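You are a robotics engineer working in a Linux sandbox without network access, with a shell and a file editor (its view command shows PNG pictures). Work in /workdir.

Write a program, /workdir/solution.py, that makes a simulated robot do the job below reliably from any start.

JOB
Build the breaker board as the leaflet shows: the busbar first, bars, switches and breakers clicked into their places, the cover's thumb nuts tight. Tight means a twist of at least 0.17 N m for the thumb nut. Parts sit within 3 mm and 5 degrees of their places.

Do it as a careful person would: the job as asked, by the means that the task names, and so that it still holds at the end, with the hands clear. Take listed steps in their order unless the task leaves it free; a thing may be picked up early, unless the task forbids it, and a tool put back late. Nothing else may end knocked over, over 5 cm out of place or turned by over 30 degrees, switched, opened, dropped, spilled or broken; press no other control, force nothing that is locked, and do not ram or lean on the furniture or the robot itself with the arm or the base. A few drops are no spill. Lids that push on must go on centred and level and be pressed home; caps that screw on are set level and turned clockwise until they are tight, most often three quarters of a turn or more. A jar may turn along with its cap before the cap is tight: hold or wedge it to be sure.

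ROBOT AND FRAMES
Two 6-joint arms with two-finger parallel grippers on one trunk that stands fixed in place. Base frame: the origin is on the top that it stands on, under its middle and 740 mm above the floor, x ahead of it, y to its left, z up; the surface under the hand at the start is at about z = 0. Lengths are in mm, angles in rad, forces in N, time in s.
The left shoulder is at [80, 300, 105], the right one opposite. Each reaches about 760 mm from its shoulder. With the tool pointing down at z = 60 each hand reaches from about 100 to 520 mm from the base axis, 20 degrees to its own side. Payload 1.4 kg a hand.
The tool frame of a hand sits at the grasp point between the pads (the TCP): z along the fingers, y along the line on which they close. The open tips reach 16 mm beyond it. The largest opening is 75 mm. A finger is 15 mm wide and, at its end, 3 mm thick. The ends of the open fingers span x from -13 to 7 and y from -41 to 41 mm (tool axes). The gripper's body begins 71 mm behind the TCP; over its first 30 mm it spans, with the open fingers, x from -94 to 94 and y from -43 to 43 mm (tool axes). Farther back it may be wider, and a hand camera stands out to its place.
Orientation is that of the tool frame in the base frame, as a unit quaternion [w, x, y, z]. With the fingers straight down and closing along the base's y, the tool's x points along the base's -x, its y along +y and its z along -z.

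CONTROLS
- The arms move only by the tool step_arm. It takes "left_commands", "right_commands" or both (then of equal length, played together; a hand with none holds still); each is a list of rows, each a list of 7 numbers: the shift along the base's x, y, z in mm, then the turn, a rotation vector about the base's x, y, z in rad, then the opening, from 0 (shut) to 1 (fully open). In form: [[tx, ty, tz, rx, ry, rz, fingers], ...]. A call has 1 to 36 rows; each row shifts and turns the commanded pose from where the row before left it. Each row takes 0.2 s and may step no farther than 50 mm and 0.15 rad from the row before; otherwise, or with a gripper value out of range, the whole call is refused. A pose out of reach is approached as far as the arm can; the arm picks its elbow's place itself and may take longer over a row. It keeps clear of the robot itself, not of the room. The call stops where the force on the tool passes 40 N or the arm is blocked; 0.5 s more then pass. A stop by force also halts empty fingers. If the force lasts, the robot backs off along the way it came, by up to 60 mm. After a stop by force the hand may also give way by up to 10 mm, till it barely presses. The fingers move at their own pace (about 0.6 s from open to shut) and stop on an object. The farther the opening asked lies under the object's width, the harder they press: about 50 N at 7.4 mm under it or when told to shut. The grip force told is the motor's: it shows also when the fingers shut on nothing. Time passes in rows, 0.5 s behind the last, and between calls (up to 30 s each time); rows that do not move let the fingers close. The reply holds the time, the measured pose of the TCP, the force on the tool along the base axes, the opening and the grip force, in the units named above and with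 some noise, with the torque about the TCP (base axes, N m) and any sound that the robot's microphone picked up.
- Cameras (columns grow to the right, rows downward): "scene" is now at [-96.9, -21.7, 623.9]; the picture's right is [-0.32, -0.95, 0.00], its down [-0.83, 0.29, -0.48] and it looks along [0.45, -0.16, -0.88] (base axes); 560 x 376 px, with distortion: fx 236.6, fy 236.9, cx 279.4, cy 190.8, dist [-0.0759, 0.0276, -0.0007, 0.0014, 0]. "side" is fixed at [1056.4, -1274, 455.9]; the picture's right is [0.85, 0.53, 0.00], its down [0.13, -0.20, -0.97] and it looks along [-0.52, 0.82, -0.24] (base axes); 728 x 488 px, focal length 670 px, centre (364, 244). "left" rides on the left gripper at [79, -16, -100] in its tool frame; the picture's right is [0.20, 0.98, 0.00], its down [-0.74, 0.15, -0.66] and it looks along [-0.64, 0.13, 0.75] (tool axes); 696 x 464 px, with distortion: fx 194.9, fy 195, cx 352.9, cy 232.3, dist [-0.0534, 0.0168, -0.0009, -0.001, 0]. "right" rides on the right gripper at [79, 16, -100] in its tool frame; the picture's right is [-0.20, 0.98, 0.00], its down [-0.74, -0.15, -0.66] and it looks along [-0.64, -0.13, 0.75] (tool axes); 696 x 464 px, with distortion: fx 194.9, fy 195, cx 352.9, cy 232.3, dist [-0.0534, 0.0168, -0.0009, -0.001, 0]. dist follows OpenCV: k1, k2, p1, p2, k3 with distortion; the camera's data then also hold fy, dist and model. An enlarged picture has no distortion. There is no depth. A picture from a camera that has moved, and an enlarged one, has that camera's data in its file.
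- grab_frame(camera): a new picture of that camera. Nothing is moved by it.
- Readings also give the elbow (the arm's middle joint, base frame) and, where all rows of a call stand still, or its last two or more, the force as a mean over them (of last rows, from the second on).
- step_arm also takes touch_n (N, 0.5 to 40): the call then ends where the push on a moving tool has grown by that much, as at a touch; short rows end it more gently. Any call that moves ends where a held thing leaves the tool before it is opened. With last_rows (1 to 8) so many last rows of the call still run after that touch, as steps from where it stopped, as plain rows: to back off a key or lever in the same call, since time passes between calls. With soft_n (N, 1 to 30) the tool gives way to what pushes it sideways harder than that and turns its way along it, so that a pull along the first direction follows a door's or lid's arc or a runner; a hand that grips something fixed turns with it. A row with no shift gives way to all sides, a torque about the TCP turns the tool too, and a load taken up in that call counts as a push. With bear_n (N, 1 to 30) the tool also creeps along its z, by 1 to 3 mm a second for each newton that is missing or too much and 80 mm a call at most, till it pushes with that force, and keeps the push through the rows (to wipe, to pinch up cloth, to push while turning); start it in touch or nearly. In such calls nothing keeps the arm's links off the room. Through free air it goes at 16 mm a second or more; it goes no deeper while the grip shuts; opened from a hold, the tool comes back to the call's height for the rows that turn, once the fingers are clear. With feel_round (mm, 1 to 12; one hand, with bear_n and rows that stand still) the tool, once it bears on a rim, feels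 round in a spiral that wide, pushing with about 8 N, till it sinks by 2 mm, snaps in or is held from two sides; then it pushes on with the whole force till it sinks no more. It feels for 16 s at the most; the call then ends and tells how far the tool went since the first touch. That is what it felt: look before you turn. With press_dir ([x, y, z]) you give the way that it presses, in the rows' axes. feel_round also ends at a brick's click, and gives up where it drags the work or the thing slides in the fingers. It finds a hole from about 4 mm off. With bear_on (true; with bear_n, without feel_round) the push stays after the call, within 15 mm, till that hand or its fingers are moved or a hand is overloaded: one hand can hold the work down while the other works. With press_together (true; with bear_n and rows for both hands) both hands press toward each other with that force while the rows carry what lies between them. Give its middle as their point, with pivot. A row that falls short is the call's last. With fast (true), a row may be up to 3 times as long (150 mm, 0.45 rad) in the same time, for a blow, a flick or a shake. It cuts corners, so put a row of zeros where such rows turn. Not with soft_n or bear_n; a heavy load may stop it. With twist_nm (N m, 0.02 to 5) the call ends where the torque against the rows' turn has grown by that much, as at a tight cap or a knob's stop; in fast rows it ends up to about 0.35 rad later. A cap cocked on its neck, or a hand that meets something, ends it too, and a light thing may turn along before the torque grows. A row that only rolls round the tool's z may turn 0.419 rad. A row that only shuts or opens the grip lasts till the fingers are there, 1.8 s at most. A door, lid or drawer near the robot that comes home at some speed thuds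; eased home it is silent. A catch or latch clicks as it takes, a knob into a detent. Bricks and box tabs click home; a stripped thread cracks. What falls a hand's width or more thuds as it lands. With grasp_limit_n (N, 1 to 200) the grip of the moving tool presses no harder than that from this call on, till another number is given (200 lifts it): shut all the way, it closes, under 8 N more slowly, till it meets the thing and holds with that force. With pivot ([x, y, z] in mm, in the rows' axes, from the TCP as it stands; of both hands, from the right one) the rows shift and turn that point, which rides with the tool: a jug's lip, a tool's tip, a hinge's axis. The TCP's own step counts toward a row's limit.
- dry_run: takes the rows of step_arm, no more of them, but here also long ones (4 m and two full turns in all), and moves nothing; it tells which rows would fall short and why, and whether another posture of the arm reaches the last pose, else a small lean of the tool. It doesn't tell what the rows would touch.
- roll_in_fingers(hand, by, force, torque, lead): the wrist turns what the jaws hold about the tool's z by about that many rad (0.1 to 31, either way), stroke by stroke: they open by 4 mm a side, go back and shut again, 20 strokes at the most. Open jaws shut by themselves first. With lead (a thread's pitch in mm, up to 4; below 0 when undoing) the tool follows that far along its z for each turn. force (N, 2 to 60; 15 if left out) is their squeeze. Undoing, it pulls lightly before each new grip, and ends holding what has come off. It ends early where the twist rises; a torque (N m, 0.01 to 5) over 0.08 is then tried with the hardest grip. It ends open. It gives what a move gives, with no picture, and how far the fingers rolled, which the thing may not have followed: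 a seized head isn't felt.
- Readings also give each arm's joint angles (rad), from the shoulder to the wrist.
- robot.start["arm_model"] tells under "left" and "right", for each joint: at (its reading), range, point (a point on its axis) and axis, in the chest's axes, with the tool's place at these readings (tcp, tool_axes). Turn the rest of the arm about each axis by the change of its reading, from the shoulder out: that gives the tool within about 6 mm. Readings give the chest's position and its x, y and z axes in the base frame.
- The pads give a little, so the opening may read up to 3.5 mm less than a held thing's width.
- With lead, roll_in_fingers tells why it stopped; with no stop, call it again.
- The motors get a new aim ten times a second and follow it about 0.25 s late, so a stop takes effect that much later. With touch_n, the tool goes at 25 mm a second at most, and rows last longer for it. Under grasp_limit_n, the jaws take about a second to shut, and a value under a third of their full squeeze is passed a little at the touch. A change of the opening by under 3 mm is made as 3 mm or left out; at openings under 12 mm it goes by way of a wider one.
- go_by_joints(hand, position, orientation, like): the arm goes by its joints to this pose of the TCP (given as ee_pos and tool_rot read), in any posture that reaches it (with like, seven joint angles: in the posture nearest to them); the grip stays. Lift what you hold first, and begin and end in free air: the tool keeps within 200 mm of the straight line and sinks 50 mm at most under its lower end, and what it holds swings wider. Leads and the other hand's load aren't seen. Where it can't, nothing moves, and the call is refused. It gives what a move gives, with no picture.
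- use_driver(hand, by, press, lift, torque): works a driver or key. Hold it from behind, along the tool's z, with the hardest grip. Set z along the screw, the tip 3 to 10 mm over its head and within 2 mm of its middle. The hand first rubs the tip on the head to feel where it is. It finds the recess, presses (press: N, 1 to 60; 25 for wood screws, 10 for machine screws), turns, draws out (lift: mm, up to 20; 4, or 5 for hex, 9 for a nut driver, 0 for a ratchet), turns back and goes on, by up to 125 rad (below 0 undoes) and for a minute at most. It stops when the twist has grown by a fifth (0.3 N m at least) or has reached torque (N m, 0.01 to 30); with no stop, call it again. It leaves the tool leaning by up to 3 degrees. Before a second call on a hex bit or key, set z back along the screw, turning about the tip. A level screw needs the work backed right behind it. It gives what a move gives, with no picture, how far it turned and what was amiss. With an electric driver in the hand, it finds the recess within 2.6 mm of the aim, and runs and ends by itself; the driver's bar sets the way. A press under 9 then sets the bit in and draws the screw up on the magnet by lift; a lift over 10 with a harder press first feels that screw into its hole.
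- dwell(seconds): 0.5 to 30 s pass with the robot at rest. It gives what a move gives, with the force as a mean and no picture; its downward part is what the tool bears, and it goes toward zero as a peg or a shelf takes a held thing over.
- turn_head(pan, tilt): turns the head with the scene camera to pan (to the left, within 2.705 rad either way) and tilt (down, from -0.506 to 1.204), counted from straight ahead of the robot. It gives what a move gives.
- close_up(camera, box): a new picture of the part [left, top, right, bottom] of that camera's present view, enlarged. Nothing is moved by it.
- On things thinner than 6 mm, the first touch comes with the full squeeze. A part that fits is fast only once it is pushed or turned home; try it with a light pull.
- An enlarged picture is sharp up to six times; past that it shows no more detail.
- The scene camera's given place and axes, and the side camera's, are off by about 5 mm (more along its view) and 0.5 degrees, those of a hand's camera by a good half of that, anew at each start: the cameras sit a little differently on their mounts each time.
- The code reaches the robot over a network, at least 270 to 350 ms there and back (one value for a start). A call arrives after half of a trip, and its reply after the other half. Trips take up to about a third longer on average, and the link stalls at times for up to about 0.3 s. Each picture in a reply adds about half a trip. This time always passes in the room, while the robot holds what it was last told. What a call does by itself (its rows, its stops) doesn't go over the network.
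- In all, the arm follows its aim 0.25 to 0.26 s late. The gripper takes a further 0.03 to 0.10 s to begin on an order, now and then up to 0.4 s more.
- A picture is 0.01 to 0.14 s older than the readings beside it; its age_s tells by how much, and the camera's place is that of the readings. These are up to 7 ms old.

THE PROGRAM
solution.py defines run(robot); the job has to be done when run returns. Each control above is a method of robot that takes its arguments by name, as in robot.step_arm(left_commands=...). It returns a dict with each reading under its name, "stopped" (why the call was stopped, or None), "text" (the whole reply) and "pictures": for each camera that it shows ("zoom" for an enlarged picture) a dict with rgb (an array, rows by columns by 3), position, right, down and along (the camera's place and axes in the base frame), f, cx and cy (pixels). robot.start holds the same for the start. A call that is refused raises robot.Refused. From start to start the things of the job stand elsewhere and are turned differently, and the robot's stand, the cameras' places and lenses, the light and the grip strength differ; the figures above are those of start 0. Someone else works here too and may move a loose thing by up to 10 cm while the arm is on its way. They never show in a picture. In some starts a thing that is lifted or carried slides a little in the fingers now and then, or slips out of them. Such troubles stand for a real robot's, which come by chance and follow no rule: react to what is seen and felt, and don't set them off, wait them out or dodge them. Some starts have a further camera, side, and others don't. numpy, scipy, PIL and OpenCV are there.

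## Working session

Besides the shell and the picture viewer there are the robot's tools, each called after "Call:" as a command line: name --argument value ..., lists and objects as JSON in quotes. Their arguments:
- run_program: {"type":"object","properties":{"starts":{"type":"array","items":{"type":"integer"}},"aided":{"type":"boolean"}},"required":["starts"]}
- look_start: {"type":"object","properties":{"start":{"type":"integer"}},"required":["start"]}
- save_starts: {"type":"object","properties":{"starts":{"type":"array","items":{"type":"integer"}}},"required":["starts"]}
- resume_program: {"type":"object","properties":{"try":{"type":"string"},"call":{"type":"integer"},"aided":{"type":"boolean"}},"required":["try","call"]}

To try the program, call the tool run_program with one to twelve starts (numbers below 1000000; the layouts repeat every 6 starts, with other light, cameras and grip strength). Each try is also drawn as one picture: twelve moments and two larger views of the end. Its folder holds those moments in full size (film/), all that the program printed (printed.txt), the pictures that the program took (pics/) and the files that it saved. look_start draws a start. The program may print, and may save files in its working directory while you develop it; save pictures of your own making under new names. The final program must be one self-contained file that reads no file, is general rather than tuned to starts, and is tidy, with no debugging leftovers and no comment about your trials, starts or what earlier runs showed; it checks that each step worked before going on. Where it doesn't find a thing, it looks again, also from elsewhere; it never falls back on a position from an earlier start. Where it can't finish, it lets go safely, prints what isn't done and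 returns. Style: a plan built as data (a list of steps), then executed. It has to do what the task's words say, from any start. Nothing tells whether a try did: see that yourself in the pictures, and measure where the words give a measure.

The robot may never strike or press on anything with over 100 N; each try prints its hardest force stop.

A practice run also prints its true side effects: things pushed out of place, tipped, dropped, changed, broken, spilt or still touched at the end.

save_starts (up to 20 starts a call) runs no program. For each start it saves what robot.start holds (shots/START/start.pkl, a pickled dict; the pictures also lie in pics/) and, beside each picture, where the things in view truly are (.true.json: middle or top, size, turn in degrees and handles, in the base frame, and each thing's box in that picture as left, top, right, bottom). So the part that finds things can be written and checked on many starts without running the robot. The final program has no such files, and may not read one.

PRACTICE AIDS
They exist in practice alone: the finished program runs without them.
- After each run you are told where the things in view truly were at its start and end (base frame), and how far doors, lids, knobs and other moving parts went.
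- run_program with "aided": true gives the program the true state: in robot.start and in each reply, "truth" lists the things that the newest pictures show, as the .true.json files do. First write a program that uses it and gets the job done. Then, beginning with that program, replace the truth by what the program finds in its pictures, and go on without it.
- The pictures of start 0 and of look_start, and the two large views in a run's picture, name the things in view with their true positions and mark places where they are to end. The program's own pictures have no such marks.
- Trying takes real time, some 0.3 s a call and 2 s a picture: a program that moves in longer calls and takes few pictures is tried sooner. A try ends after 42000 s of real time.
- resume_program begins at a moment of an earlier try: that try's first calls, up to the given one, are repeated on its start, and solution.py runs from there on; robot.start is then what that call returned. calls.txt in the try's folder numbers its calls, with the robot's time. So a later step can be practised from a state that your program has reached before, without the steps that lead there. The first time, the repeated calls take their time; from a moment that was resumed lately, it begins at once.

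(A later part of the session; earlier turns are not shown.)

```bash
cd /workdir && cat src/f_world.py src/cc_kinds.py src/c_models.py
```

```text
# ---------------------------------------------------------------- what stands where

WORK_AREA = ((-50, -650), (900, 350))
TABLE_SAMPLES = table_grid((100, -500), (600, 200), 10).reshape(-1, 3)
HEAD_POSES = [(-0.3, 1.05), (-0.7, 0.95), (0.2, 1.1)]
MAP_CELL = 10


class Thing:
    """A rigid thing, where it is thought to be, and how surely."""

    def __init__(self, kind, T, shifts, turns):
        self.kind, self.shape = kind, kind.shape
        self.in_hand, self.shifted = None, False
        self.rest_at(T, shifts, turns)

    def rest_at(self, T, shifts, turns):
        """It rests at this pose, give or take so many mm and degrees along the table."""
        self.T, self.cov = T, doubt((shifts, shifts, min(shifts, 0.3)), (min(turns, 0.2), min(turns, 0.2), turns))

    def corners(self, margin=0.0):
        spans = zip(self.shape.low - margin, self.shape.high + margin)
        return apply(self.T, list(itertools.product(*spans)))

    def regions(self, margin):
        """What to enlarge to see it well: all of a small thing, both ends of a long one."""
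        if self.shape.high[0] < 50:
            return [self.corners(margin)]
        spans = list(zip(self.shape.low - margin, self.shape.high + margin))[1:]
        return [apply(self.T, list(itertools.product((end - 25, end + 25), *spans))) for end in (-75, 75)]


def levelled(T):
    return flat_pose(*T[:2, 3], yaw_of(T))


class World:
    """The things on the table and the two arms."""

    def __init__(self, robot, wanted):
        self.robot = robot
        self.arms = [Arm(robot, side) for side in ('right', 'left')]
        self.arms[0].home[0] -= 1.1 * self.arms[0].chain.axes[0][2]
        self.stand = stand_shape()
        self.wanted = collections.Counter(wanted)   # the loose things by kind
        self.board, self.fixed, self.loose = None, [], []
        self.elbow_room = None
        self.mishaps = []                           # the sides and tool poses of moves that went wrong

    def bodies(self, *leave_out):
        return [(self.stand, np.eye(4))] + [(t.shape, t.T) for t in self.fixed + self.loose if t not in leave_out]

    def hiding(self, *things):
        """All that may stand between a camera and these things."""
        return self.bodies(*things) + [body for arm in self.arms for body in arm.bodies()]

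    def missing(self):
        return self.wanted - collections.Counter(t.kind.name for t in self.loose)

    def build_in(self, thing, place, merge):
        """A part has reached its place on the board; a merged one becomes part of the board's shape."""
        self.loose.remove(thing)
        self.wanted[thing.kind.name] -= 1
        if merge:
            self.board.shape = Shape(self.board.shape.solids + [s.shifted(place) for s in thing.shape.solids], 3.0)
        else:
            thing.rest_at(self.board.T @ shift(*place), 0.5, 0.3)
            self.fixed.append(thing)

    # ---- looking over the table

    def head_view(self, pan, tilt):
        self.robot.turn_head(pan=pan, tilt=tilt)
        view = panorama(self.robot, 'scene')
        view.even_out(TABLE_SAMPLES)
        return view

    def find_fixed(self, view):
        """The leaflet and the board. The board's pose as the head sees it defines the frame of all else."""
        for name in ('leaflet', 'board'):
            if not any(t.kind.name == name for t in self.fixed):
                fits = spot(view, KINDS[name], WORK_AREA, self.hiding())
                log('find', name, [round(f.score, 2) for f in fits])  #DBG
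                if fits and fits[0].score > KINDS[name].least:
                    self.fixed.append(Thing(KINDS[name], levelled(fits[0].T), 0.02, 0.01))
        self.board = next((t for t in self.fixed if t.kind.name == 'board'), None)

    def find_loose(self, view):
        for name, kind in KINDS.items():
            while self.missing()[name]:
                fits = spot(view, kind, WORK_AREA, self.hiding())
                log('find', name, [(round(f.score, 2), f.T[:2, 3].round().tolist(), round(np.degrees(yaw_of(f.T)))) for f in fits[:3]])  #DBG
                if not fits or fits[0].score < kind.least:
                    break
                self.loose.append(Thing(kind, levelled(fits[0].T), 4, 1.5 if kind.folds < 3 else 12))

    def map_table(self, view):
        """Notes how far each place is from the table's edges and from things that are no part of the job."""
        places = table_grid(*WORK_AREA, MAP_CELL)
        rays = places.reshape(-1, 3) - view.T[:3, 3]
        owner = cast(self.bodies(), view.T[:3, 3], rays / np.linalg.norm(rays, axis=1, keepdims=True))[3]
        known = cv2.dilate((owner >= 0).reshape(places.shape[:2]).astype(np.uint8), np.ones((3, 3)))
        pixels = view.project(places)
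        bare = (tint_gap(view.sample(pixels), vec(*TABLE)) < 0.13 ** 2) & view.inside(pixels)
        free = np.pad(cv2.medianBlur((bare | known).astype(np.uint8), 3), 1)
        self.elbow_room = MAP_CELL * cv2.distanceTransform(free, cv2.DIST_L2, 3)[1:-1, 1:-1]

    def survey(self):
        """Finds everything anew; what stays missing is sought with the head turned elsewhere."""
        self.loose = []
        for head in HEAD_POSES:
            view = self.head_view(*head)
            self.find_fixed(view)
            self.find_loose(view)
            if self.elbow_room is None:
                self.map_table(view)
            if self.board and not self.missing():
                return

    # ---- measuring with the hands' cameras

    def find_mount(self, arm):
        """Measures where the hand's camera sits, by the open fingers in its picture."""
        fingers, T = fingers_shape(arm.opening, 1.0), arm.tool()
        views = arm.snap(apply(T, [(0, -40, 20), (0, 40, 20), (0, 0, -35)]), most=3.5)
        cov = doubt(3.5, 0.05) + doubt(0, 0.25, views[0].T[:3, 3] - T[:3, 3])
        starts = [T] + search(views[0], fingers, [T], cov, 16)
        rough = [fit_pose(views[:1], fingers, T, cov, start=S, reaches=(12, 8, 5, 3)) for S in starts]
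        fit = best_first(fit_pose(views[1:], fingers, T, cov, start=f.T, reaches=(8, 5, 3)) for f in rough)[0]
        if fit.score > 0.3:
            arm.mount = inv(fit.T) @ views[0].T
        log('mount', arm.side, round(fit.score, 2), arm.mount[:3, 3])  #DBG
        return fit.score > 0.3

    def match(self, views, thing, cov, guesses=()):
        """Fits a thing near its expected pose; where that is unsure, several matches are weighed."""
        others, eye = self.hiding(thing), views[0].T[:3, 3]
        far = np.linalg.norm(apply(thing.T, thing.shape.middle) - eye)
        blur = math.sqrt(np.trace(cov[:3, :3])) * views[0].focal[0] / far
        starts = [thing.T, *guesses]
        if blur > 3:
            starts += search(views[0], thing.shape, starts, cov, min(40, int(2.5 * blur)), others)
        reaches = (10, 6, 3) if blur > 3 else (5, 3)
        fits = best_first(fit_pose(views[:1], thing.shape, thing.T, cov, others, S, reaches, 500) for S in starts)
        if fits and blur > 3 and thing.kind.period:
            starts = [fits[0].T @ shift(k * thing.kind.period, 0, 0) for k in (-2, -1, 1, 2)]
            fits += best_first(fit_pose(views[:1], thing.shape, thing.T, cov, others, S, (5, 3), 500) for S in starts)
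            fits.sort(key=lambda f: -f.score * presence(views[0], thing.shape, f.T, others))
        if fits and len(views) > 1:
            fits = best_first([fit_pose(views, thing.shape, thing.T, cov, others, fits[0].T, (7, 4, 3))])
        log('   match', thing.kind.name, [(round(f.score, 2), f.count) for f in fits[:1]], fits and d6(thing.T, fits[0].T))  #DBG
        return fits[0] if fits and fits[0].score > 0.2 else None

    def sight(self, arm, views, thing):
        """Finds a resting thing in the hand's pictures, and corrects both its pose and the arm's errors."""
        H = arm.influence(thing.T[:3, 3])
        prior = H @ arm.spread @ H.T + thing.cov
        fit = self.match(views, thing, prior)
        if fit is None:
            return None
        loose, sharp = np.linalg.inv(prior), np.linalg.inv(fit.cov)
        temper = np.linalg.inv(np.eye(6) + (sharp - loose) @ doubt(0.12, 0.08))
        after = np.linalg.inv(loose + temper @ (sharp - loose))
        offset = after @ temper @ sharp @ np.concatenate(gap(thing.T, fit.T))
        if offset @ loose @ offset > 60 and thing in self.loose:
            log('   surprise', round(offset @ loose @ offset))  #DBG
            return None
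        gain = arm.spread @ H.T @ loose
        arm.errors -= gain @ offset
        arm.spread -= gain @ (prior - after) @ gain.T
        own = thing.cov @ loose @ offset
        thing.T = moved(thing.T, own[:3], own[3:])
        if arm.held:
            arm.held.T = arm.tool() @ arm.held.in_hand
        for view in views:
            view.T = arm.tool() @ arm.mount
        return fit

    def sight_held(self, arm, views, slip, guesses=()):
        """Measures how the held thing sits between the fingers; it may have slid by about 2 * slip mm."""
        thing, T = arm.held, arm.tool()
        axes = np.kron(np.eye(2), T[:3, :3])
        pivot = T[:3, :3].T @ (apply(T, (0, 0, 10)) - thing.T[:3, 3])
        cov = axes @ doubt((2 * slip, 0.7, 2 * slip), (1.0, 3 * slip, 1.0), pivot) @ axes.T
        fit = self.match(views, thing, cov, guesses)
        if fit:
            thing.T, thing.in_hand = fit.T, inv(T) @ fit.T
        return fit


# ---------------------------------------------------------------- kinds of things and ways to hold them

UP = vec(0, 0, 1)
FINGERS_DOWN = np.diag([-1.0, 1.0, -1.0])


class Grasp:
    """The tool's pose in a thing's frame, from the place of the fingertips and three angles in degrees.

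    The tilt is about the line on which the jaws close; a lean sets the jaws askew to the faces.
    """

    def __init__(self, tip, width, yaw, tilt, lean, cost):
        yaw_, tilt_, lean_ = np.radians((yaw, tilt, lean))
        R = rot((0, 0, yaw_)) @ rot((lean_, 0, 0)) @ rot((0, -tilt_, 0)) @ FINGERS_DOWN
        self.T = pose(R, tip) @ shift(0, 0, -FINGERTIP)
        self.width, self.lean, self.cost = width, lean_, cost


def grasps(tips, width, tilts, yaws=(0,), leans=(0,), cost=0.0):
    """All combinations; the first tilt is the best one."""
    return [Grasp(tip, width, yaw, tilt, lean, cost + abs(tilt - tilts[0]) / 4 + abs(lean) / 2)
            for tip in tips for yaw in yaws for tilt in tilts for lean in leans]


class Kind:
    """A kind of thing.

    sign: its telling colour, the middle and the size of that patch, and the least score of a true match.
    folds: how many turns about its z leave it the same.
    period: the distance at which a pattern on it repeats along x.
    fitting: the grasps with which it can be put into its place; moving: more that serve to shift it.
    """

    def __init__(self, name, shape, sign, folds=1, fitting=(), moving=(), period=0.0):
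        self.name, self.shape, self.folds, self.period = name, shape, folds, period
        self.colour, self.patch, self.spread, self.least = sign[0], vec(*sign[1]), sign[2], sign[3]
        self.fitting = sorted(fitting, key=lambda g: g.cost)
        self.moving = sorted([*fitting, *moving], key=lambda g: g.cost)
        self.twins = [turn(0, 0, k * math.tau / folds) for k in range(folds)]


def module_kind(name, colour, slots):
    sign = (PAINT['red'], (0, -8, 71), 9, 0.45) if colour == 'black' else (PAINT[colour], (0, 0, 60), 14, 0.45)
    tilts = (6, 0, 13, 20, 28, -8, 36, 44)
    return Kind(name, module_shape(colour, slots), sign, 1, grasps([(-1.5, 0, 50)], 44.8, tilts[:5]),
                grasps([(-1.5, 0, 50)], 44.8, tilts, cost=0.5) + grasps([(1.5, 0, 50)], 44.8, tilts, (180,), cost=0.5)
                + grasps([(0, 0, 46)], slots * PITCH - 0.7, tilts, (90, -90), cost=1))


def bar_kind(name, colour, seen_as):
    tilts = (12, 6, 18, 24, 30, 0, 36, 42)
    return Kind(name, bar_shape(colour), (seen_as, (0, 0, 7), 18, 0.08), 2, grasps([(-3, 0, 5)], 12, tilts[:4]),
                grasps([(-3, 0, 5), (-26, 0, 5), (22, 0, 5)], 12, tilts, cost=1)
                + grasps([(-3, 0, 7), (-26, 0, 7)], 12, tilts, leans=(-12, 12, -22, 22), cost=2), 28 / 3)


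def busbar_kind():
    tilts = (10, 4, 16, 22, 28, 34, 40)
    return Kind('busbar', busbar_shape(), ((150, 80, 45), (0, 0, 10), 35, 0.2), 2, grasps([(-3, 0, 4)], 7, tilts[:4]),
                grasps([(-3, 0, 4), (-45, 0, 4), (40, 0, 4)], 7, tilts, cost=1)
                + grasps([(-3, 0, 6), (-45, 0, 6)], 7, tilts, leans=(-12, 12), cost=2), PITCH)


def cover_kind():
    tilts = (18, 24, 30, 36, 42, 48, 54, 60)
    return Kind('cover', cover_shape(), (WHITE, (0, 0, 50), 65, 0.35), 1, grasps([(-3, -47.5, 67.5)], 14, tilts[:3]),
                grasps([(-3, -47.5, 68)], 14, tilts, cost=1) + grasps([(-24, -47.5, 68)], 14, tilts, cost=4)
                + grasps([(3, -47.5, 68)], 14, tilts, (180,), cost=1))


def nut_kind():
    return Kind('thumb nut', nut_shape(), ((40, 42, 48), (0, 0, 11), 9, 0.42), 12,
                grasps([(0, 0, 6)], NUT_WIDTH, (4, 10, 16, 22, 28, 34, 40)))


KINDS = {kind.name: kind for kind in [
    Kind('leaflet', leaflet_shape(), (WHITE, (0, -29, 133), 110, 0.25)),
    Kind('board', board_shape(), ((135, 135, 135), (0, 0, 12), 60, 0.25)),
    cover_kind(), module_kind('orange safety switch', 'orange', 2), module_kind('black main switch', 'black', 2),
    *(module_kind(colour + ' breaker', colour, 1) for colour in ('red', 'yellow', 'blue', 'green')),
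    busbar_kind(), bar_kind('blue neutral bar', 'blue', (40, 75, 140)),
    bar_kind('green earth bar', 'green', (45, 105, 62)), nut_kind()]}


# ---------------------------------------------------------------- the kit and the robot, in mm

GREY, DARK, STEEL, SLOT = (170, 170, 165), (85, 85, 90), (135, 135, 130), (60, 60, 60)
WHITE, BLACK, SHADE = (225, 225, 220), (50, 48, 50), (60, 66, 70, 1)
BRASS, COPPER, SCREW = (175, 140, 60, 0.35), (170, 90, 45, 0.4), (200, 200, 205, 0.5)
PAINT = {'black': BLACK, 'orange': (228, 125, 55), 'red': (200, 55, 55),
         'yellow': (230, 195, 45), 'blue': (50, 100, 195), 'green': (55, 150, 80)}
PITCH = 18.0
POST = vec(102, 62)
FINGERTIP = 16.0
NUT_WIDTH = 24.2


def board_shape():
    """x runs along the rail, y towards the holders of the bars, z up from the table."""
    solids = [box(116, 81, (0, 4.3), GREY), box(94, 17, (28.8, 30.2), STEEL), box(91.7, 14.4, (4, 28.8), GREY, 2)]
    for k in range(10):
        x = (k - 4.5) * PITCH
        solids.append(box((x - 5.45, x + 5.45), 2.45, (30.2, 30.25), SLOT))
    for a in (-1, 1):
        x = a * 48
        solids += [box((a * 116.1, a * 113), 81, (0, 22.1), GREY, 1), box(116, (a * 81, a * 77.9), (0, 22.1), GREY, 1),
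                   box((a * 116, a * 138), 11.8, (0, 3), GREY), box((a * 90.7, a * 94.2), 17, (30, 41.7), DARK, 0.6),
                   box((x - 41.4, x + 41.4), (54.5, 73.5), (4, 18), DARK, 0.6),
                   box((a * 88.7, a * 91.7), (-43.4, -29.4), (4, 14), DARK, 0.6),
                   rod(*a * POST, 5.7, (4, 73), WHITE), rod(*a * POST, 3.1, (73, 87), GREY)]
        for b in (-1, 1):
            solids += [box((a * 70, a * 91.7), (-36.4 + b * 7, -36.4 + b * 4.05), (4, 14), DARK, 0.6),
                       box((x + b * 41.4, x + b * 38.4), (54.5, 73.5), (18, 22), DARK, 0.6)]
            solids += [box((x + b * 12, x + b * 41.4), (64 + c * 9.5, 64 + c * 6.5), (18, 22), DARK, 0.6)
                       for c in (-1, 1)]
    return Shape(solids, 3.0)


def module_shape(colour, slots):
    """A switch or a breaker: a white body with a notch for the rail, a coloured nose and a lever."""
    half = slots * PITCH / 2 - 0.3
    lever = PAINT['red'] if colour == 'black' else BLACK
    return Shape([box(half, 42, (4.4, 46), WHITE, 0.5), box(half, (18.5, 42), (0, 6), WHITE, 0.5),
                  box(half, (-42, -18.5), (0, 6), WHITE, 0.5), box(half - 0.07, 22.4, (46, 66.2), PAINT[colour], 0.5),
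                  box(half - 3, (-11.4, -4.7), (66.2, 74.1), lever, 1.4)], 2.0)


def bar_shape(colour):
    screws = [rod(k * 28 / 3, 0, 2.7, (18, 19.3), SCREW) for k in range(-3, 4)]
    return Shape([box(38, 6, (0, 12), PAINT[colour], 1), box(34, 3.9, (12, 18), BRASS, 0.3)] + screws, 1.5)


def busbar_shape():
    teeth = [box((x - 3.9, x + 3.9), 0.95, (14, 20), COPPER) for x in (np.arange(10) - 4.5) * PITCH]
    return Shape([box(88, 3.5, (0, 14), PAINT['orange'], 0.7)] + teeth, 2.0)


def cover_shape():
    solids = [box(39.7, (-54.5, -40.5), (64, 81.5), (105, 105, 105), 1.5)]
    for a in (-1, 1):
        solids += [box(120, (a * 23.25, a * 85), (61, 64), WHITE), box((a * 91.2, a * 120), 85, (61, 64), WHITE),
                   box(120, (a * 82, a * 85), (0.5, 64), WHITE), box((a * 117, a * 120), 85, (0.5, 64), WHITE),
                   box(117, (a * 81.9, a * 82), (0.5, 61), SHADE), box((a * 116.9, a * 117), 82, (0.5, 61), SHADE),
                   rod(*a * POST, 4, (64, 64.05), SLOT)]
    return Shape(solids, 3.0)


def nut_shape():
    """A twelve-sided knob on a collar, with two of its flats across y."""
    angles = (np.arange(12) + 0.5) * math.tau / 12
    ring = lambda radius, z: [(radius * math.cos(a), radius * math.sin(a), z) for a in angles]
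    return Shape([Solid(ring(12.5, 4.4) + ring(12.5, 16.8), (55, 57, 62)), rod(0, 0, 8, (0, 4.4), (55, 57, 62)),
                  Solid(ring(12.5, 16.8) + ring(11.5, 18), (70, 70, 74)), rod(0, 0, 3.3, (18, 18.05), (15, 15, 15))], 1.2)


def leaflet_shape():
    panel = [(x, y + t, z) for x in (-210, 210) for y, z in ((-96, 0), (38, 265)) for t in (0, 3)]
    return Shape([Solid(panel, WHITE), box(210, (-93, 96), (0, 2), GREY)], 8.0)


def stand_shape():
    """The head's pole and the feet of both arms, in the base frame."""
    ring = np.arange(8) * math.tau / 8
    pole = [(x + 22 * math.cos(a), 22 * math.sin(a), z) for x, z in ((0, 60), (-135, 500)) for a in ring]
    solids = [rod(0, 0, 56, (0, 10), GREY), rod(0, 0, 44, (10, 75), BLACK), Solid(pole, BLACK)]
    for y in (-300, 300):
        solids += [rod(60, y, 58, (0, 140), BLACK), box((22, 98), (y - 105, y + 105), (0, 6), BLACK)]
    return Shape(solids, 8.0)


@functools.lru_cache(maxsize=None)
def fingers_shape(opening, spacing=4.0):
    """Both fingers in the tool frame, each by its cross-sections: z, near and far edge, inner and outer face."""
    sections = [(FINGERTIP, 3.9, -4.7, 0, 3.4), (8.4, 5.5, -15.4, 0, 4.2), (-9.4, 5.1, -29.2, 0.2, 7.4),
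                (-55, 5.5, -65.3, 3.2, 26.2)]
    solids = []
    for a in (-1, 1):
        rings = [[(x, a * (opening / 2 + y), z)
                  for x, y in ((near, inner), (near, outer), (far, inner + 0.5 * (z < 12)), (far, inner + 2.6))]
                 for z, near, far, inner, outer in sections]
        solids += [Solid(low + high, (55, 55, 57)) for low, high in zip(rings, rings[1:])]
    return Shape(solids, spacing)


@functools.lru_cache(maxsize=None)
def palm_shape(side):
    """The gripper's body with its camera and the wrist, in the tool frame."""
    y = 16 if side == 'right' else -16
    stalk = [(x, y + b, z + c) for x, z in ((70, -112), (-20, -165)) for b in (-6, 6) for c in (-6, 6)]
    return Shape([box((-94, 7), 48, (-80, -55), BLACK), rod(-44, 0, 32, (-200, -80), BLACK, 8),
                  box((-96, -70), 22, (-120, -80), BLACK), box((62, 96), (y - 17, y + 17), (-118, -84), BLACK),
                  Solid(stalk, BLACK), box((-120, -10), 36, (-275, -135), BLACK)], 6.0)
```

```bash
cd /workdir && cat src/dd_find.py exp/harness.py exp/nut0.py mk dev.py; grep -n "^def \|^class \|    def " src/a_geom.py src/b_shape.py src/d_view.py
```

```text
# ---------------------------------------------------------------- finding things on the table

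def table_grid(low, high, step, z=0.0):
    x, y = np.meshgrid(*(np.arange(a, b, step) for a, b in zip(low, high)))
    return np.stack([x, y, np.full(x.shape, z)], -1)


def best_first(fits):
    return sorted((f for f in fits if f.count >= 20), key=lambda f: -f.score)


def rays_over(view, shape, T):
    """Rays spread evenly over the part of a view where a body may show, and the colours found there."""
    eye, middle = view.T[:3, 3], apply(T, shape.middle)
    right = unit(np.cross(middle - eye, view.T[:3, 1]))
    across = np.array([right, unit(np.cross(middle - eye, right))]) * shape.radius
    points = middle + table_grid((-1, -1), (1, 1), 0.025).reshape(-1, 3)[:, :2] @ across
    pixels = view.project(points)
    rays = (points - eye) / np.linalg.norm(points - eye, axis=1, keepdims=True)
    inside = view.inside(pixels)
    return rays[inside], view.sample(pixels[None])[0][inside]


def presence(view, shape, T, others):
    """The share of a body's visible surface that looks more like it than like the table."""
    rays, found = rays_over(view, shape, T)
    _, colour, _, owner = cast([(shape, T), *others], view.T[:3, 3], rays)
    misfit = lambda c: tint_gap(found, c) + 0.15 * np.log((found.mean(-1) + 25) / (c.mean(-1) + 25)) ** 2
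    return float(((misfit(colour) < misfit(vec(*TABLE))) & (owner == 0)).sum() / ((owner == 0).sum() + 5))


def way_round(view, shape, T, others):
    """Near 1 if a nearly symmetric body looks as it should at the pose T, near -1 if it is turned half round."""
    rays, found = rays_over(view, shape, T)
    this, other = (cast([(shape, P), *others], view.T[:3, 3], rays) for P in (T, T @ turn(0, 0, math.pi)))
    seen = (this[3] == 0) | (other[3] == 0)
    if seen.sum() < 50:
        return 0.0
    this, other, found = (np.log(colours[seen] + 25) for colours in (this[1], other[1], found))
    found -= (this + other) / 2
    found -= np.median(found, axis=0)
    return float(2 * (found * (this - other)).sum() / (((this - other) ** 2).sum() + 1))


def seeds(view, kind, height, area, others, count):
    """Places at this height where a patch of the kind's colour stands out."""
    step = max(2.0, kind.spread / 8)
    places = table_grid(*area, step, height)
    pixels = view.project(places)
    liking = (likeness(view.sample(pixels), kind.colour) * view.inside(pixels)).astype(np.float32)
    lit = liking > 0.05
    rays = places[lit] - view.T[:3, 3]
    reach = cast(others, view.T[:3, 3], rays / np.linalg.norm(rays, axis=1, keepdims=True))[0]
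    liking[lit] *= reach > np.linalg.norm(rays, axis=1) + 12
    inner, outer = (cv2.GaussianBlur(liking, (0, 0), k * kind.spread / step, borderType=cv2.BORDER_CONSTANT)
                    for k in (1, 2))
    merit = inner - outer
    peaks = np.flatnonzero((merit == cv2.dilate(merit, np.ones((7, 7)))) & (merit > 0.15 * merit.max()) & (merit > 0.005))
    return places.reshape(-1, 3)[peaks[np.argsort(-merit.flat[peaks])[:count]]]


def spot(view, kind, area, others, rests=(np.eye(4),), count=4):
    """The best fit of the kind at each likely place of an evened view, the best first."""
    shape, fits = kind.shape, []
    cov = doubt((30, 30, 0.5), (0.3, 0.3, 8))
    yaws = np.arange(0, math.tau / kind.folds - 0.1, math.radians(10))
    for seed in seeds(view, kind, apply(rests[0], kind.patch)[2], area, others, count):
        eye = view.T[:3, 3]
        pixel = max(shape.radius / 35, np.linalg.norm(seed - eye) / view.focal[0])
        slide = int(max(8, min(1.2 * kind.spread / pixel, 24)))
        near = view.towards(seed, pixel, int(1.6 * shape.radius / pixel) + slide + 10)
        poses = []
        for rest in rests:
            patch = apply(rest, kind.patch)
            x, y, _ = eye + (seed - eye) * (patch[2] - eye[2]) / (seed[2] - eye[2])
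            poses += [flat_pose(x, y, yaw) @ shift(-patch[0], -patch[1], 0) @ rest for yaw in yaws]
        rough = [fit_pose([near], shape, T, cov, others, reaches=(5, 3), most=300).T
                 for T in search(near, shape, poses, cov, slide, others, 4)]
        polish = lambda T: fit_pose([view], shape, T, cov, others, reaches=(7, 4, 3), most=500)
        fine = best_first(map(polish, rough))
        if fine and kind.folds == 1:
            both = best_first([fine[0], polish(fine[0].T @ turn(0, 0, math.pi))])
            fine = sorted(both, key=lambda f: -f.score - 0.2 * way_round(view, shape, f.T, others))
        for fit in fine[:1]:
            fit = polish(polish(fit.T).T)
            fit.score *= min(1.0, presence(view, shape, fit.T, others) / 0.55)
            if all(separation(shape, fit.T, *other, 0) > -6 for other in others):
                fits.append(fit)
    return best_first(fits)


# ================================================================ dev harness
import pickle, copy, glob, traceback, time, os
np.set_printoptions(precision=1, suppress=True, linewidth=200)
SPY = None
def d6(A, B):
    D = inv(A) @ B; return np.r_[D[:3, 3], np.degrees(rotvec_of(D[:3, :3]))].round(1)
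def log(*a):
    print(f'[{SPY.n}]', *a, file=SPY.file, flush=True)
    if a[0] in ('TROUBLE',):
        print(f'[{SPY.n}]', *a); SPY.troubles += 1
        if SPY.troubles >= MAX_TROUBLES: raise SystemExit
def describe(o):
    G = o.grasp.T; return f'{o.arm.side} cost {o.cost:.1f} tip {apply(G,(0,0,16)).round()} tilt {np.degrees(np.arccos(-G[2,2])):.0f} lean {np.degrees(o.grasp.lean):.0f} w {o.grasp.width:.0f}'
def checkpoint(step): log('STEP', PLAN.index(step), step.part, f't={SPY.t:.0f}')
class Spy:
    def __init__(s, robot):
        s.r = robot; s.start = robot.start; s.Refused = robot.Refused; s.n = 0; s.w = None; s.states = {}; s.calls = []; s.matches = []; s.merged = []; s.t = 0; s.pics = 0; s.troubles = 0; s.seen = set()
        s.file = open('log.txt', 'w')
    def state(s):
        w = s.w; things = w.fixed + w.loose
        return copy.deepcopy(dict(arms=[{a: b for a, b in x.__dict__.items() if a not in ('robot', 'chain', 'held', 'grasp')} | {'graspv': x.grasp and x.grasp.__dict__} | {'heldi': things.index(x.held) if x.held in things else None} for x in w.arms],
            things=[{a: b for a, b in t.__dict__.items() if a not in ('kind', 'shape')} | {'name': t.kind.name, 'fixed': t in w.fixed} for t in things], merged=s.merged,
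            rest={a: b for a, b in w.__dict__.items() if a not in ('robot', 'arms', 'stand', 'board', 'fixed', 'loose', 'elbow_room')}))
    def restore(s, saved, n):
        st = copy.deepcopy(saved['states'][n]); w = s.w; s.n = n; w.elbow_room = saved['elbow_room']; w.__dict__.update(st['rest']); things = []
        for d in st['things']:
            t = Thing(KINDS[d.pop('name')], d['T'], 1, 1); (w.fixed if d.pop('fixed') else w.loose).append(t); t.__dict__.update(d); things.append(t)
        w.board = next((t for t in w.fixed if t.kind.name == 'board'), None); s.merged = st['merged']
        if s.merged: w.board.shape = Shape(w.board.shape.solids + [x.shifted(p) for name, p in s.merged for x in KINDS[name].shape.solids], 3.0)
        for a, d in zip(w.arms, st['arms']):
            i = d.pop('heldi'); g = d.pop('graspv', None); a.grasp = Grasp((0, 0, 0), 0, 0, 0, 0, 0); a.grasp.__dict__.update(g or {}); a.__dict__.update(d); a.held = None if i is None else things[i]
    def __getattr__(s, name):
        def f(**k):
            if s.w: s.states[s.n] = s.state()
            try: r = getattr(s.r, name)(**k)
            except s.r.Refused as e:
                log('REFUSED', name, e); raise
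            s.n += 1; s.t = r.get('t', s.t)
            for p in r.get('pictures', {}).values(): s.pics += 1; p['tag'] = s.pics
            s.calls.append((s.n, name, k, {a: b for a, b in r.items() if a != 'pictures'}))
            for u in r.get('truth') or []:
                key = (u['name'], tuple(np.round(u['centre'])), round(u['yaw']))
                if key not in s.seen: s.seen.add(key); log('      truth', u['name'], u['centre'], u['yaw'], {k: v for k, v in u.items() if k not in ('name', 'centre', 'yaw', 'box', 'size', 'handles')} or '')
            if r.get('stopped') or r.get('heard') or name in ('roll_in_fingers',):
                log('   !', name, r.get('stopped'), [l for l in r['text'].split('\n') if not l.startswith(('t:', 'left_', 'right_', 'chest', 'head', 'right joints', 'left joints', 'truth'))])
            return r
        return f
    def save(s):
        s.states[s.n] = s.state()
        pickle.dump(dict(states=s.states, calls=s.calls, matches=s.matches, elbow_room=s.w.elbow_room, start={k: v for k, v in s.start.items()}, pics=s.pics), open('dump.pkl', 'wb'))
_build_in, _match, _view_init = World.build_in, World.match, View.__init__
def build_in(w, thing, place, merge):
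    if merge: SPY.merged.append((thing.kind.name, place))
    _build_in(w, thing, place, merge)
def match(w, views, thing, cov, *a, **k):
    prior = thing.T; fit = _match(w, views, thing, cov, *a, **k)
    SPY.matches.append(dict(n=SPY.n, name=thing.kind.name, views=[(v.tag, v.T) for v in views], prior=prior, cov=cov, fit=fit and (fit.T, fit.score), merged=list(SPY.merged),
        others=[(t.kind.name, t.T) for t in w.fixed + w.loose if t is not thing], arms=[(x.side, x.opening, x.tool()) for x in w.arms]))
    return fit
def view_init(v, picture, T=None): _view_init(v, picture, T); v.tag = picture.get('tag')
World.build_in, World.match, View.__init__ = build_in, match, view_init
RESUME, MAX_TROUBLES = None, 3
def main(world):
    if not RESUME: prepare(world)
    left, why = execute(world, PLAN[len(PLAN) - sum(world.wanted.values()):])
    for arm in world.arms: park(world, arm)
    print('left', [s.part for s in left])
def run(robot):
    global SPY
    SPY = Spy(robot); t0 = time.time(); c0 = time.process_time()
    if RESUME:
        saved = pickle.load(open(glob.glob(f'/workdir/runs/{RESUME[0]}*/dump.pkl')[0], 'rb')); SPY.start = saved['start']
    SPY.w = w = World(SPY, [step.part for step in PLAN])
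    if RESUME: SPY.restore(saved, RESUME[1])
    try: main(w)
    except SystemExit: pass
    except Exception: traceback.print_exc(); traceback.print_exc(file=SPY.file)
    SPY.save(); print(f'calls {SPY.n} pics {SPY.pics} sim {SPY.t:.0f}s real {time.time()-t0:.0f}s cpu {time.process_time()-c0:.0f}s built {len(PLAN)-sum(w.wanted.values())}')
PLAN = PLAN[12:]
_survey = World.survey
def survey(w):
    keep = w.wanted.copy(); w.wanted = collections.Counter({"cover":1,"busbar":1,'blue neutral bar':1,'green earth bar':1,'black main switch':1,'orange safety switch':1,'red breaker':1,'yellow breaker':2,'blue breaker':2,'green breaker':1}) + keep
    _survey(w); w.wanted = keep
World.survey = survey
#!/bin/bash
# ./mk [extra files]: dev build.  ./mk final: tidy build
cd /workdir; S="src/a_geom.py src/b_shape.py src/c_models.py src/cc_kinds.py src/d_view.py src/dd_find.py src/e_arm.py src/f_world.py src/g_plan.py src/h_hand.py src/i_job.py"
if [ "$1" = final ]; then cat $S | grep -v '#DBG' > solution.py; else cat $S exp/harness.py "$@" > solution.py; fi
python3 -m py_compile solution.py
exec(open('/workdir/src/a_geom.py').read())
import json,pickle,glob
from PIL import Image
from mont import mont
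np.set_printoptions(precision=2,suppress=True,linewidth=170)
def load(f):
    f=f[:-4] if f.endswith('.png') else f
    c=json.load(open(f+'.json'))
    for k in('position','right','down','along','dist'):
        if k in c: c[k]=np.array(c[k],float)
    c['rgb']=np.array(Image.open(f+'.png').convert('RGB')); return c
def pic(run,n): return load(glob.glob(f'/workdir/runs/{run}/pics/{n:03d}_*.png')[0])
def campose(c): return pose(np.array([c['right'],c['down'],c['along']]).T,c['position'])
def back(c,u,z):
    d=c['along']+c['right']*(u[0]-c['cx'])/c['f']+c['down']*(u[1]-c['cy'])/c['f']
    return c['position']+d*(z-c['position'][2])/d[2]
def rectify(c,T,xr,yr,s=4,grid=10):
    X,Y=np.meshgrid(np.arange(xr[0],xr[1],1/s),np.arange(yr[1],yr[0],-1/s))
    P=apply(inv(campose(c))@T,np.stack([X,Y,0*X],-1))
    im=cv2.remap(c['rgb'],(c['f']*P[...,0]/P[...,2]+c['cx']-.5).astype('f4'),(c['f']*P[...,1]/P[...,2]+c['cy']-.5).astype('f4'),cv2.INTER_CUBIC)
    return im
def gridded(im,xr,yr,s=4,grid=10):
    im=im.copy()
    for x in range(-(-xr[0]//grid)*grid,xr[1],grid):
        for y in range(-(-yr[0]//grid)*grid,yr[1],grid):
            cv2.circle(im,(int((x-xr[0])*s),int((yr[1]-y)*s)),1,(255,0,0),-1)
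        if x%(2*grid)==0: cv2.putText(im,str(x),(int((x-xr[0])*s)-10,12),0,.4,(255,255,0))
    for y in range(-(-yr[0]//grid)*grid,yr[1],grid):
        if y%(2*grid)==0: cv2.putText(im,str(y),(0,int((yr[1]-y)*s)+4),0,.4,(255,255,0))
    return im
for f in('b_shape','d_view'): exec(open(f'/workdir/src/{f}.py').read())
def draw(view,items,others=(),k=2):
    im=cv2.resize(view.rgb,None,fx=k,fy=k,interpolation=cv2.INTER_CUBIC)
    for shape,T in items:
        e=Edges(view,shape,T,[o for o in list(items)+list(others) if o[1] is not T],most=3000)
        for u in e.pixels: cv2.circle(im,tuple(((u+.5)*k*16-8).astype(int)),12,(255,0,0),-1,cv2.LINE_AA,4)
    return im
def shot(run,n):
    fs=sorted(glob.glob(f'/workdir/runs/{run}/pics/*.png')); out=[]
    for f in fs:
        k=int(f.split('/')[-1][:3])
        if k==n: out.append(View(load(f)))
        elif k>n and out:
            if 'zoom' not in f: break
            v=View(load(f))
            if np.linalg.norm(v.T[:3,3]-out[0].T[:3,3])<1: v.T=out[0].T; out.append(v)
    return out
def bundle(make,P,free,shots,Ts,spacing=2.037,iters=(7,5,4,4,3),others=None,prior=2.):
    P=dict(P); Ts=list(Ts); n=len(free)
    for reach in iters:
        S=Shape(make(P),spacing); Sd=[Shape(make({**P,k:P[k]+1e-4}),spacing) for k in free]
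        A=np.eye(n)/prior**2; b=np.zeros(n); sc=[]
        for i,vs in enumerate(shots):
            oth=others[i] if others else ()
            f=fit_pose(vs,S,Ts[i],doubt(10,5),oth,reaches=(reach,),most=2500); T=Ts[i]=f.T; sc.append(f.score)
            H=np.zeros((6+n,6+n)); g=np.zeros(6+n)
            for v in vs:
                e=Edges(v,S,T,oth,2500)
                if len(e)<5: continue
                pl,me=e.candidates(reach); sig=np.hypot(.6,.2*e.scale*reach/3)
                like=me*np.exp(-.5*(pl/sig[:,None]/1.5)**2); sh=like/(like.sum(1,keepdims=True)+.1)
                eye=apply(inv(T),v.T[:3,3]); J=e.jacobian(T,T[:3,3])
                Jd=np.stack([(((s.outline(eye)[1][e.index]-e.local)@T[:3,:3].T)*J[:,:3]).sum(1)/1e-4 for s in Sd],1)
                J=np.hstack([J,Jd]); w=e.weight/sig**2*.3
                H+=J.T@(J*(w*sh.sum(1))[:,None]); g+=J.T@(w*(sh*pl).sum(1))
            K=np.linalg.inv(H[:6,:6]+np.linalg.inv(doubt(10,5)))
            A+=H[6:,6:]-H[6:,:6]@K@H[:6,6:]; b+=g[6:]-H[6:,:6]@K@g[:6]
        d=np.linalg.solve(A,b)
        for k,x in zip(free,d): P[k]+=x
    sd=np.sqrt(np.diag(np.linalg.inv(A)))
    print(' '.join(f'{k}={P[k]:.2f}({s:.2f})' for k,s in zip(free,sd))); print('scores',np.array(sc))
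    return P,Ts
def plot(series,w=500,h=350,title=''):
    im=np.full((h,w,3),255,np.uint8); X=np.concatenate([s[0] for s in series]);Y=np.concatenate([s[1] for s in series])
    x0,x1,y0,y1=X.min(),X.max()+1e-9,Y.min(),Y.max()+1e-9
    f=lambda x,y:(int(40+(x-x0)/(x1-x0)*(w-50)),int(h-20-(y-y0)/(y1-y0)*(h-35)))
    for k in range(5):
        x=x0+(x1-x0)*k/4;y=y0+(y1-y0)*k/4
        cv2.line(im,f(x,y0),f(x,y1),(220,)*3);cv2.line(im,f(x0,y),f(x1,y),(220,)*3)
        cv2.putText(im,f'{x:.3g}',(f(x,y0)[0]-15,h-5),0,.35,(0,0,0));cv2.putText(im,f'{y:.3g}',(0,f(x0,y)[1]),0,.35,(0,0,0))
    cv2.putText(im,title,(60,12),0,.45,(0,0,0))
    for s,c in zip(series,[(0,0,255),(255,0,0),(0,160,0),(200,120,0),(160,0,160),(0,160,160)]):
        p=[f(x,y) for x,y in zip(*s)]
        cv2.polylines(im,[np.array(p)],False,c,1)
        for u in p: cv2.circle(im,u,2,c,-1)
    return im
def logged(run):
    """(call number, views, state after the following non-picture call's start) for each hand picture of a Spy run"""
    d=glob.glob(f'/workdir/runs/{run}*')[0]; L=pickle.load(open(d+'/log.pkl','rb')); S=pickle.load(open(d+'/states.pkl','rb'))
    fs=[f for f in sorted(glob.glob(d+'/pics/*.png')) if not f.split('/')[-1].startswith('000')]
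    calls=[l for l in L if l[1] in('grab_frame','close_up')]; fs=fs[-len(calls):]; out=[]
    for (n,name,k,r),f in zip(calls,fs):
        if name=='grab_frame': out.append([n,k['camera'],[f]])
        elif out: out[-1][0]=n; out[-1][2].append(f)
    res=[]
    for n,cam,ff in out:
        if cam in('left','right'):
            st=S[n]; a=st['arms'][cam]; c=Chain.__new__(Chain); c.__dict__.update(a['chainvars']); e=a['errors']
            tool=moved(c.forward(a['q']+e[:6]),e[6:9]+e[9:12],e[12:])
            res.append(dict(n=n,files=ff,cam=tool@a['mount'],tool=tool,opening=a['opening'],held=None if a['heldi'] is None else st['things'][a['heldi']]['name'],T={t['name']:t['T'] for t in st['things']},side=cam))
    return res
def views_of(s): return [View(load(f),s['cam']) for f in s['files']]
for f in('c_models','cc_kinds','dd_find'): exec(open(f'/workdir/src/{f}.py').read())
def pano(s,run='015'):
    fs=sorted(glob.glob(f'/workdir/runs/{run}_start{s}/pics/*zoom.png'))[-9:]; return stitched([load(fs[k]) for k in (4,1,3,5,7,0,2,6,8)])
def truth(s):
    t=[]
    for k in (s%6,s%6+6,s%6+12):
      for f in glob.glob(f'/workdir/shots/{k}/pics/*.true.json'):
        for u in json.load(open(f))['things']:
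            if not any(u['centre']==v['centre'] for v in t): t.append(u)
    return t
def ground(v,u,z):
    d=v.T[:3,:3]@np.r_[(np.array(u)-v.centre)/v.focal,1]; return v.T[:3,3]+d*(z-v.T[2,3])/d[2]
def log(*a): print(*a)
def d6(A,B):
    D=inv(A)@B; return np.r_[D[:3,3],np.degrees(rotvec_of(D[:3,:3]))].round(1)
for f in('e_arm','f_world','g_plan'): exec(open(f'/workdir/src/{f}.py').read())
class Fake:
    def __init__(s,n): s.start=pickle.load(open(f'/workdir/shots/{n}/start.pkl','rb'))
for f in('h_hand','i_job'): exec(open(f'/workdir/src/{f}.py').read())
class Dump:
    def __init__(s,run):
        s.dir=glob.glob(f'/workdir/runs/{run}*')[0]; s.__dict__.update(pickle.load(open(s.dir+'/dump.pkl','rb')))
        s.files=[f for f in sorted(glob.glob(s.dir+'/pics/*.png'),key=lambda f:int(f.split('/')[-1].split('_')[0])) if not f.split('/')[-1].startswith('000_')][-s.pics:]
    def views(s,m): return [View(load(s.files[t-1]),T) for t,T in m['views']]
    def shape(s,name,merged):
        sh=KINDS[name].shape
        return Shape(sh.solids+[x.shifted(p) for n,p in merged for x in KINDS[n].shape.solids],3.0) if name=='board' and merged else sh
    def others(s,m): return [(stand_shape(),np.eye(4))]+[(s.shape(n,m['merged']),T) for n,T in m['others']]+[b for side,o,T in m['arms'] for b in((fingers_shape(round(o)),T),(palm_shape(side),T))]
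    def at(s,n): return [m for m in s.matches if m['n']==n]
    def overlay(s,n,which=None,k=1.0):
        ims=None
        for m in s.at(n):
            vs=s.views(m); T=m['fit'][0] if m['fit'] else m['prior']
            if ims is None: ims={t:cv2.resize(v.rgb,None,fx=k,fy=k,interpolation=cv2.INTER_CUBIC) for (t,_),v in zip(m['views'],vs)}
            for (t,_),v in zip(m['views'],vs):
                if t in ims:
                    for u in Edges(v,s.shape(m['name'],m['merged']),T,s.others(m),2500).pixels: cv2.circle(ims[t],tuple((((u+.5)*k-.5)*16).astype(int)),10,(0,255,255) if m['name']=='board' else (255,0,255),-1,cv2.LINE_AA,4)
        ims=list(ims.values()); return ims if which is None else [ims[i] for i in which]
    def world(s,n):
        class R: start=s.start
        w=World(R,[st.part for st in PLAN]); st=pickle.loads(pickle.dumps(s.states[n])); w.elbow_room=s.elbow_room; w.__dict__.update(st['rest']); things=[]
        for d in st['things']:
            t=Thing(KINDS[d.pop('name')],d['T'],1,1); (w.fixed if d.pop('fixed') else w.loose).append(t); t.__dict__.update(d); things.append(t)
        w.board=next((t for t in w.fixed if t.kind.name=='board'),None); w.board.shape=s.shape('board',st['merged'])
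        for a,d in zip(w.arms,st['arms']):
            i=d.pop('heldi'); a.__dict__.update(d); a.held=None if i is None else things[i]
        return w
src/a_geom.py:13:def vec(*values):
src/a_geom.py:17:def unit(v):
src/a_geom.py:21:def rot(rotvec):
src/a_geom.py:25:def rotvec_of(R):
src/a_geom.py:29:def pose(R=None, p=(0, 0, 0)):
src/a_geom.py:37:def shift(x, y, z):
src/a_geom.py:41:def turn(x, y, z):
src/a_geom.py:45:def flat_pose(x, y, yaw, z=0.0):
src/a_geom.py:49:def inv(T):
src/a_geom.py:53:def apply(T, points):
src/a_geom.py:57:def yaw_of(T):
src/a_geom.py:61:def gap(A, B):
src/a_geom.py:66:def between(A, B, share):
src/a_geom.py:71:def moved(T, d, w=(0, 0, 0)):
src/a_geom.py:75:class Chain:
src/a_geom.py:80:    def __init__(self, model, chest):
src/a_geom.py:88:    def links(self, q):
src/a_geom.py:98:    def forward(self, q):
src/a_geom.py:101:    def jacobian(self, q):
src/a_geom.py:105:    def inverse(self, goal, q=None):
src/a_geom.py:125:    def room(self, q):
src/b_shape.py:8:class Solid:
src/b_shape.py:11:    def __init__(self, corners, colour, bevel=0.0):
src/b_shape.py:25:    def shifted(self, by):
src/b_shape.py:30:    def edge_points(self, spacing):
src/b_shape.py:43:def box(x, y, z, colour, bevel=0.0):
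src/b_shape.py:51:def rod(x, y, radius, z, colour, sides=12):
src/b_shape.py:57:class Shape:
src/b_shape.py:60:    def __init__(self, solids, spacing):
src/b_shape.py:74:    def outline(self, eye):
src/b_shape.py:83:    def cast(self, eye, rays):
src/b_shape.py:107:    def distance(self, points):
src/b_shape.py:118:def cast(bodies, eye, rays):
src/b_shape.py:135:def separation(a, A, b, B, enough):
src/d_view.py:5:class View:
src/d_view.py:8:    def __init__(self, picture, T=None):
src/d_view.py:20:    def project(self, points):
src/d_view.py:32:    def towards(self, point, pixel, half):
src/d_view.py:47:    def even_out(self, places):
src/d_view.py:53:    def inside(self, pixels, margin=2):
src/d_view.py:58:    def sample(self, pixels, image=None):
src/d_view.py:64:class Edges:
src/d_view.py:67:    def __init__(self, view, shape, T, others=(), most=900):
src/d_view.py:107:    def __len__(self):
src/d_view.py:110:    def candidates(self, reach, count=4):
src/d_view.py:128:    def jacobian(self, T, about):
src/d_view.py:136:    def offset(self, T):
src/d_view.py:140:def tint(colours):
src/d_view.py:145:def tint_gap(a, b):
src/d_view.py:149:def likeness(colours, colour):
src/d_view.py:155:def skew(v):
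src/d_view.py:159:def doubt(shifts, turns, pivot=(0, 0, 0)):
src/d_view.py:166:class Fit:
src/d_view.py:167:    def __init__(self, T, cov, score, count):
src/d_view.py:171:def fit_pose(views, shape, prior, cov, others=(), start=None, reaches=(14, 7, 4), most=900):
src/d_view.py:200:def search(view, shape, poses, cov, radius, others=(), keep=3):
src/d_view.py:231:def stitched(tiles):
```

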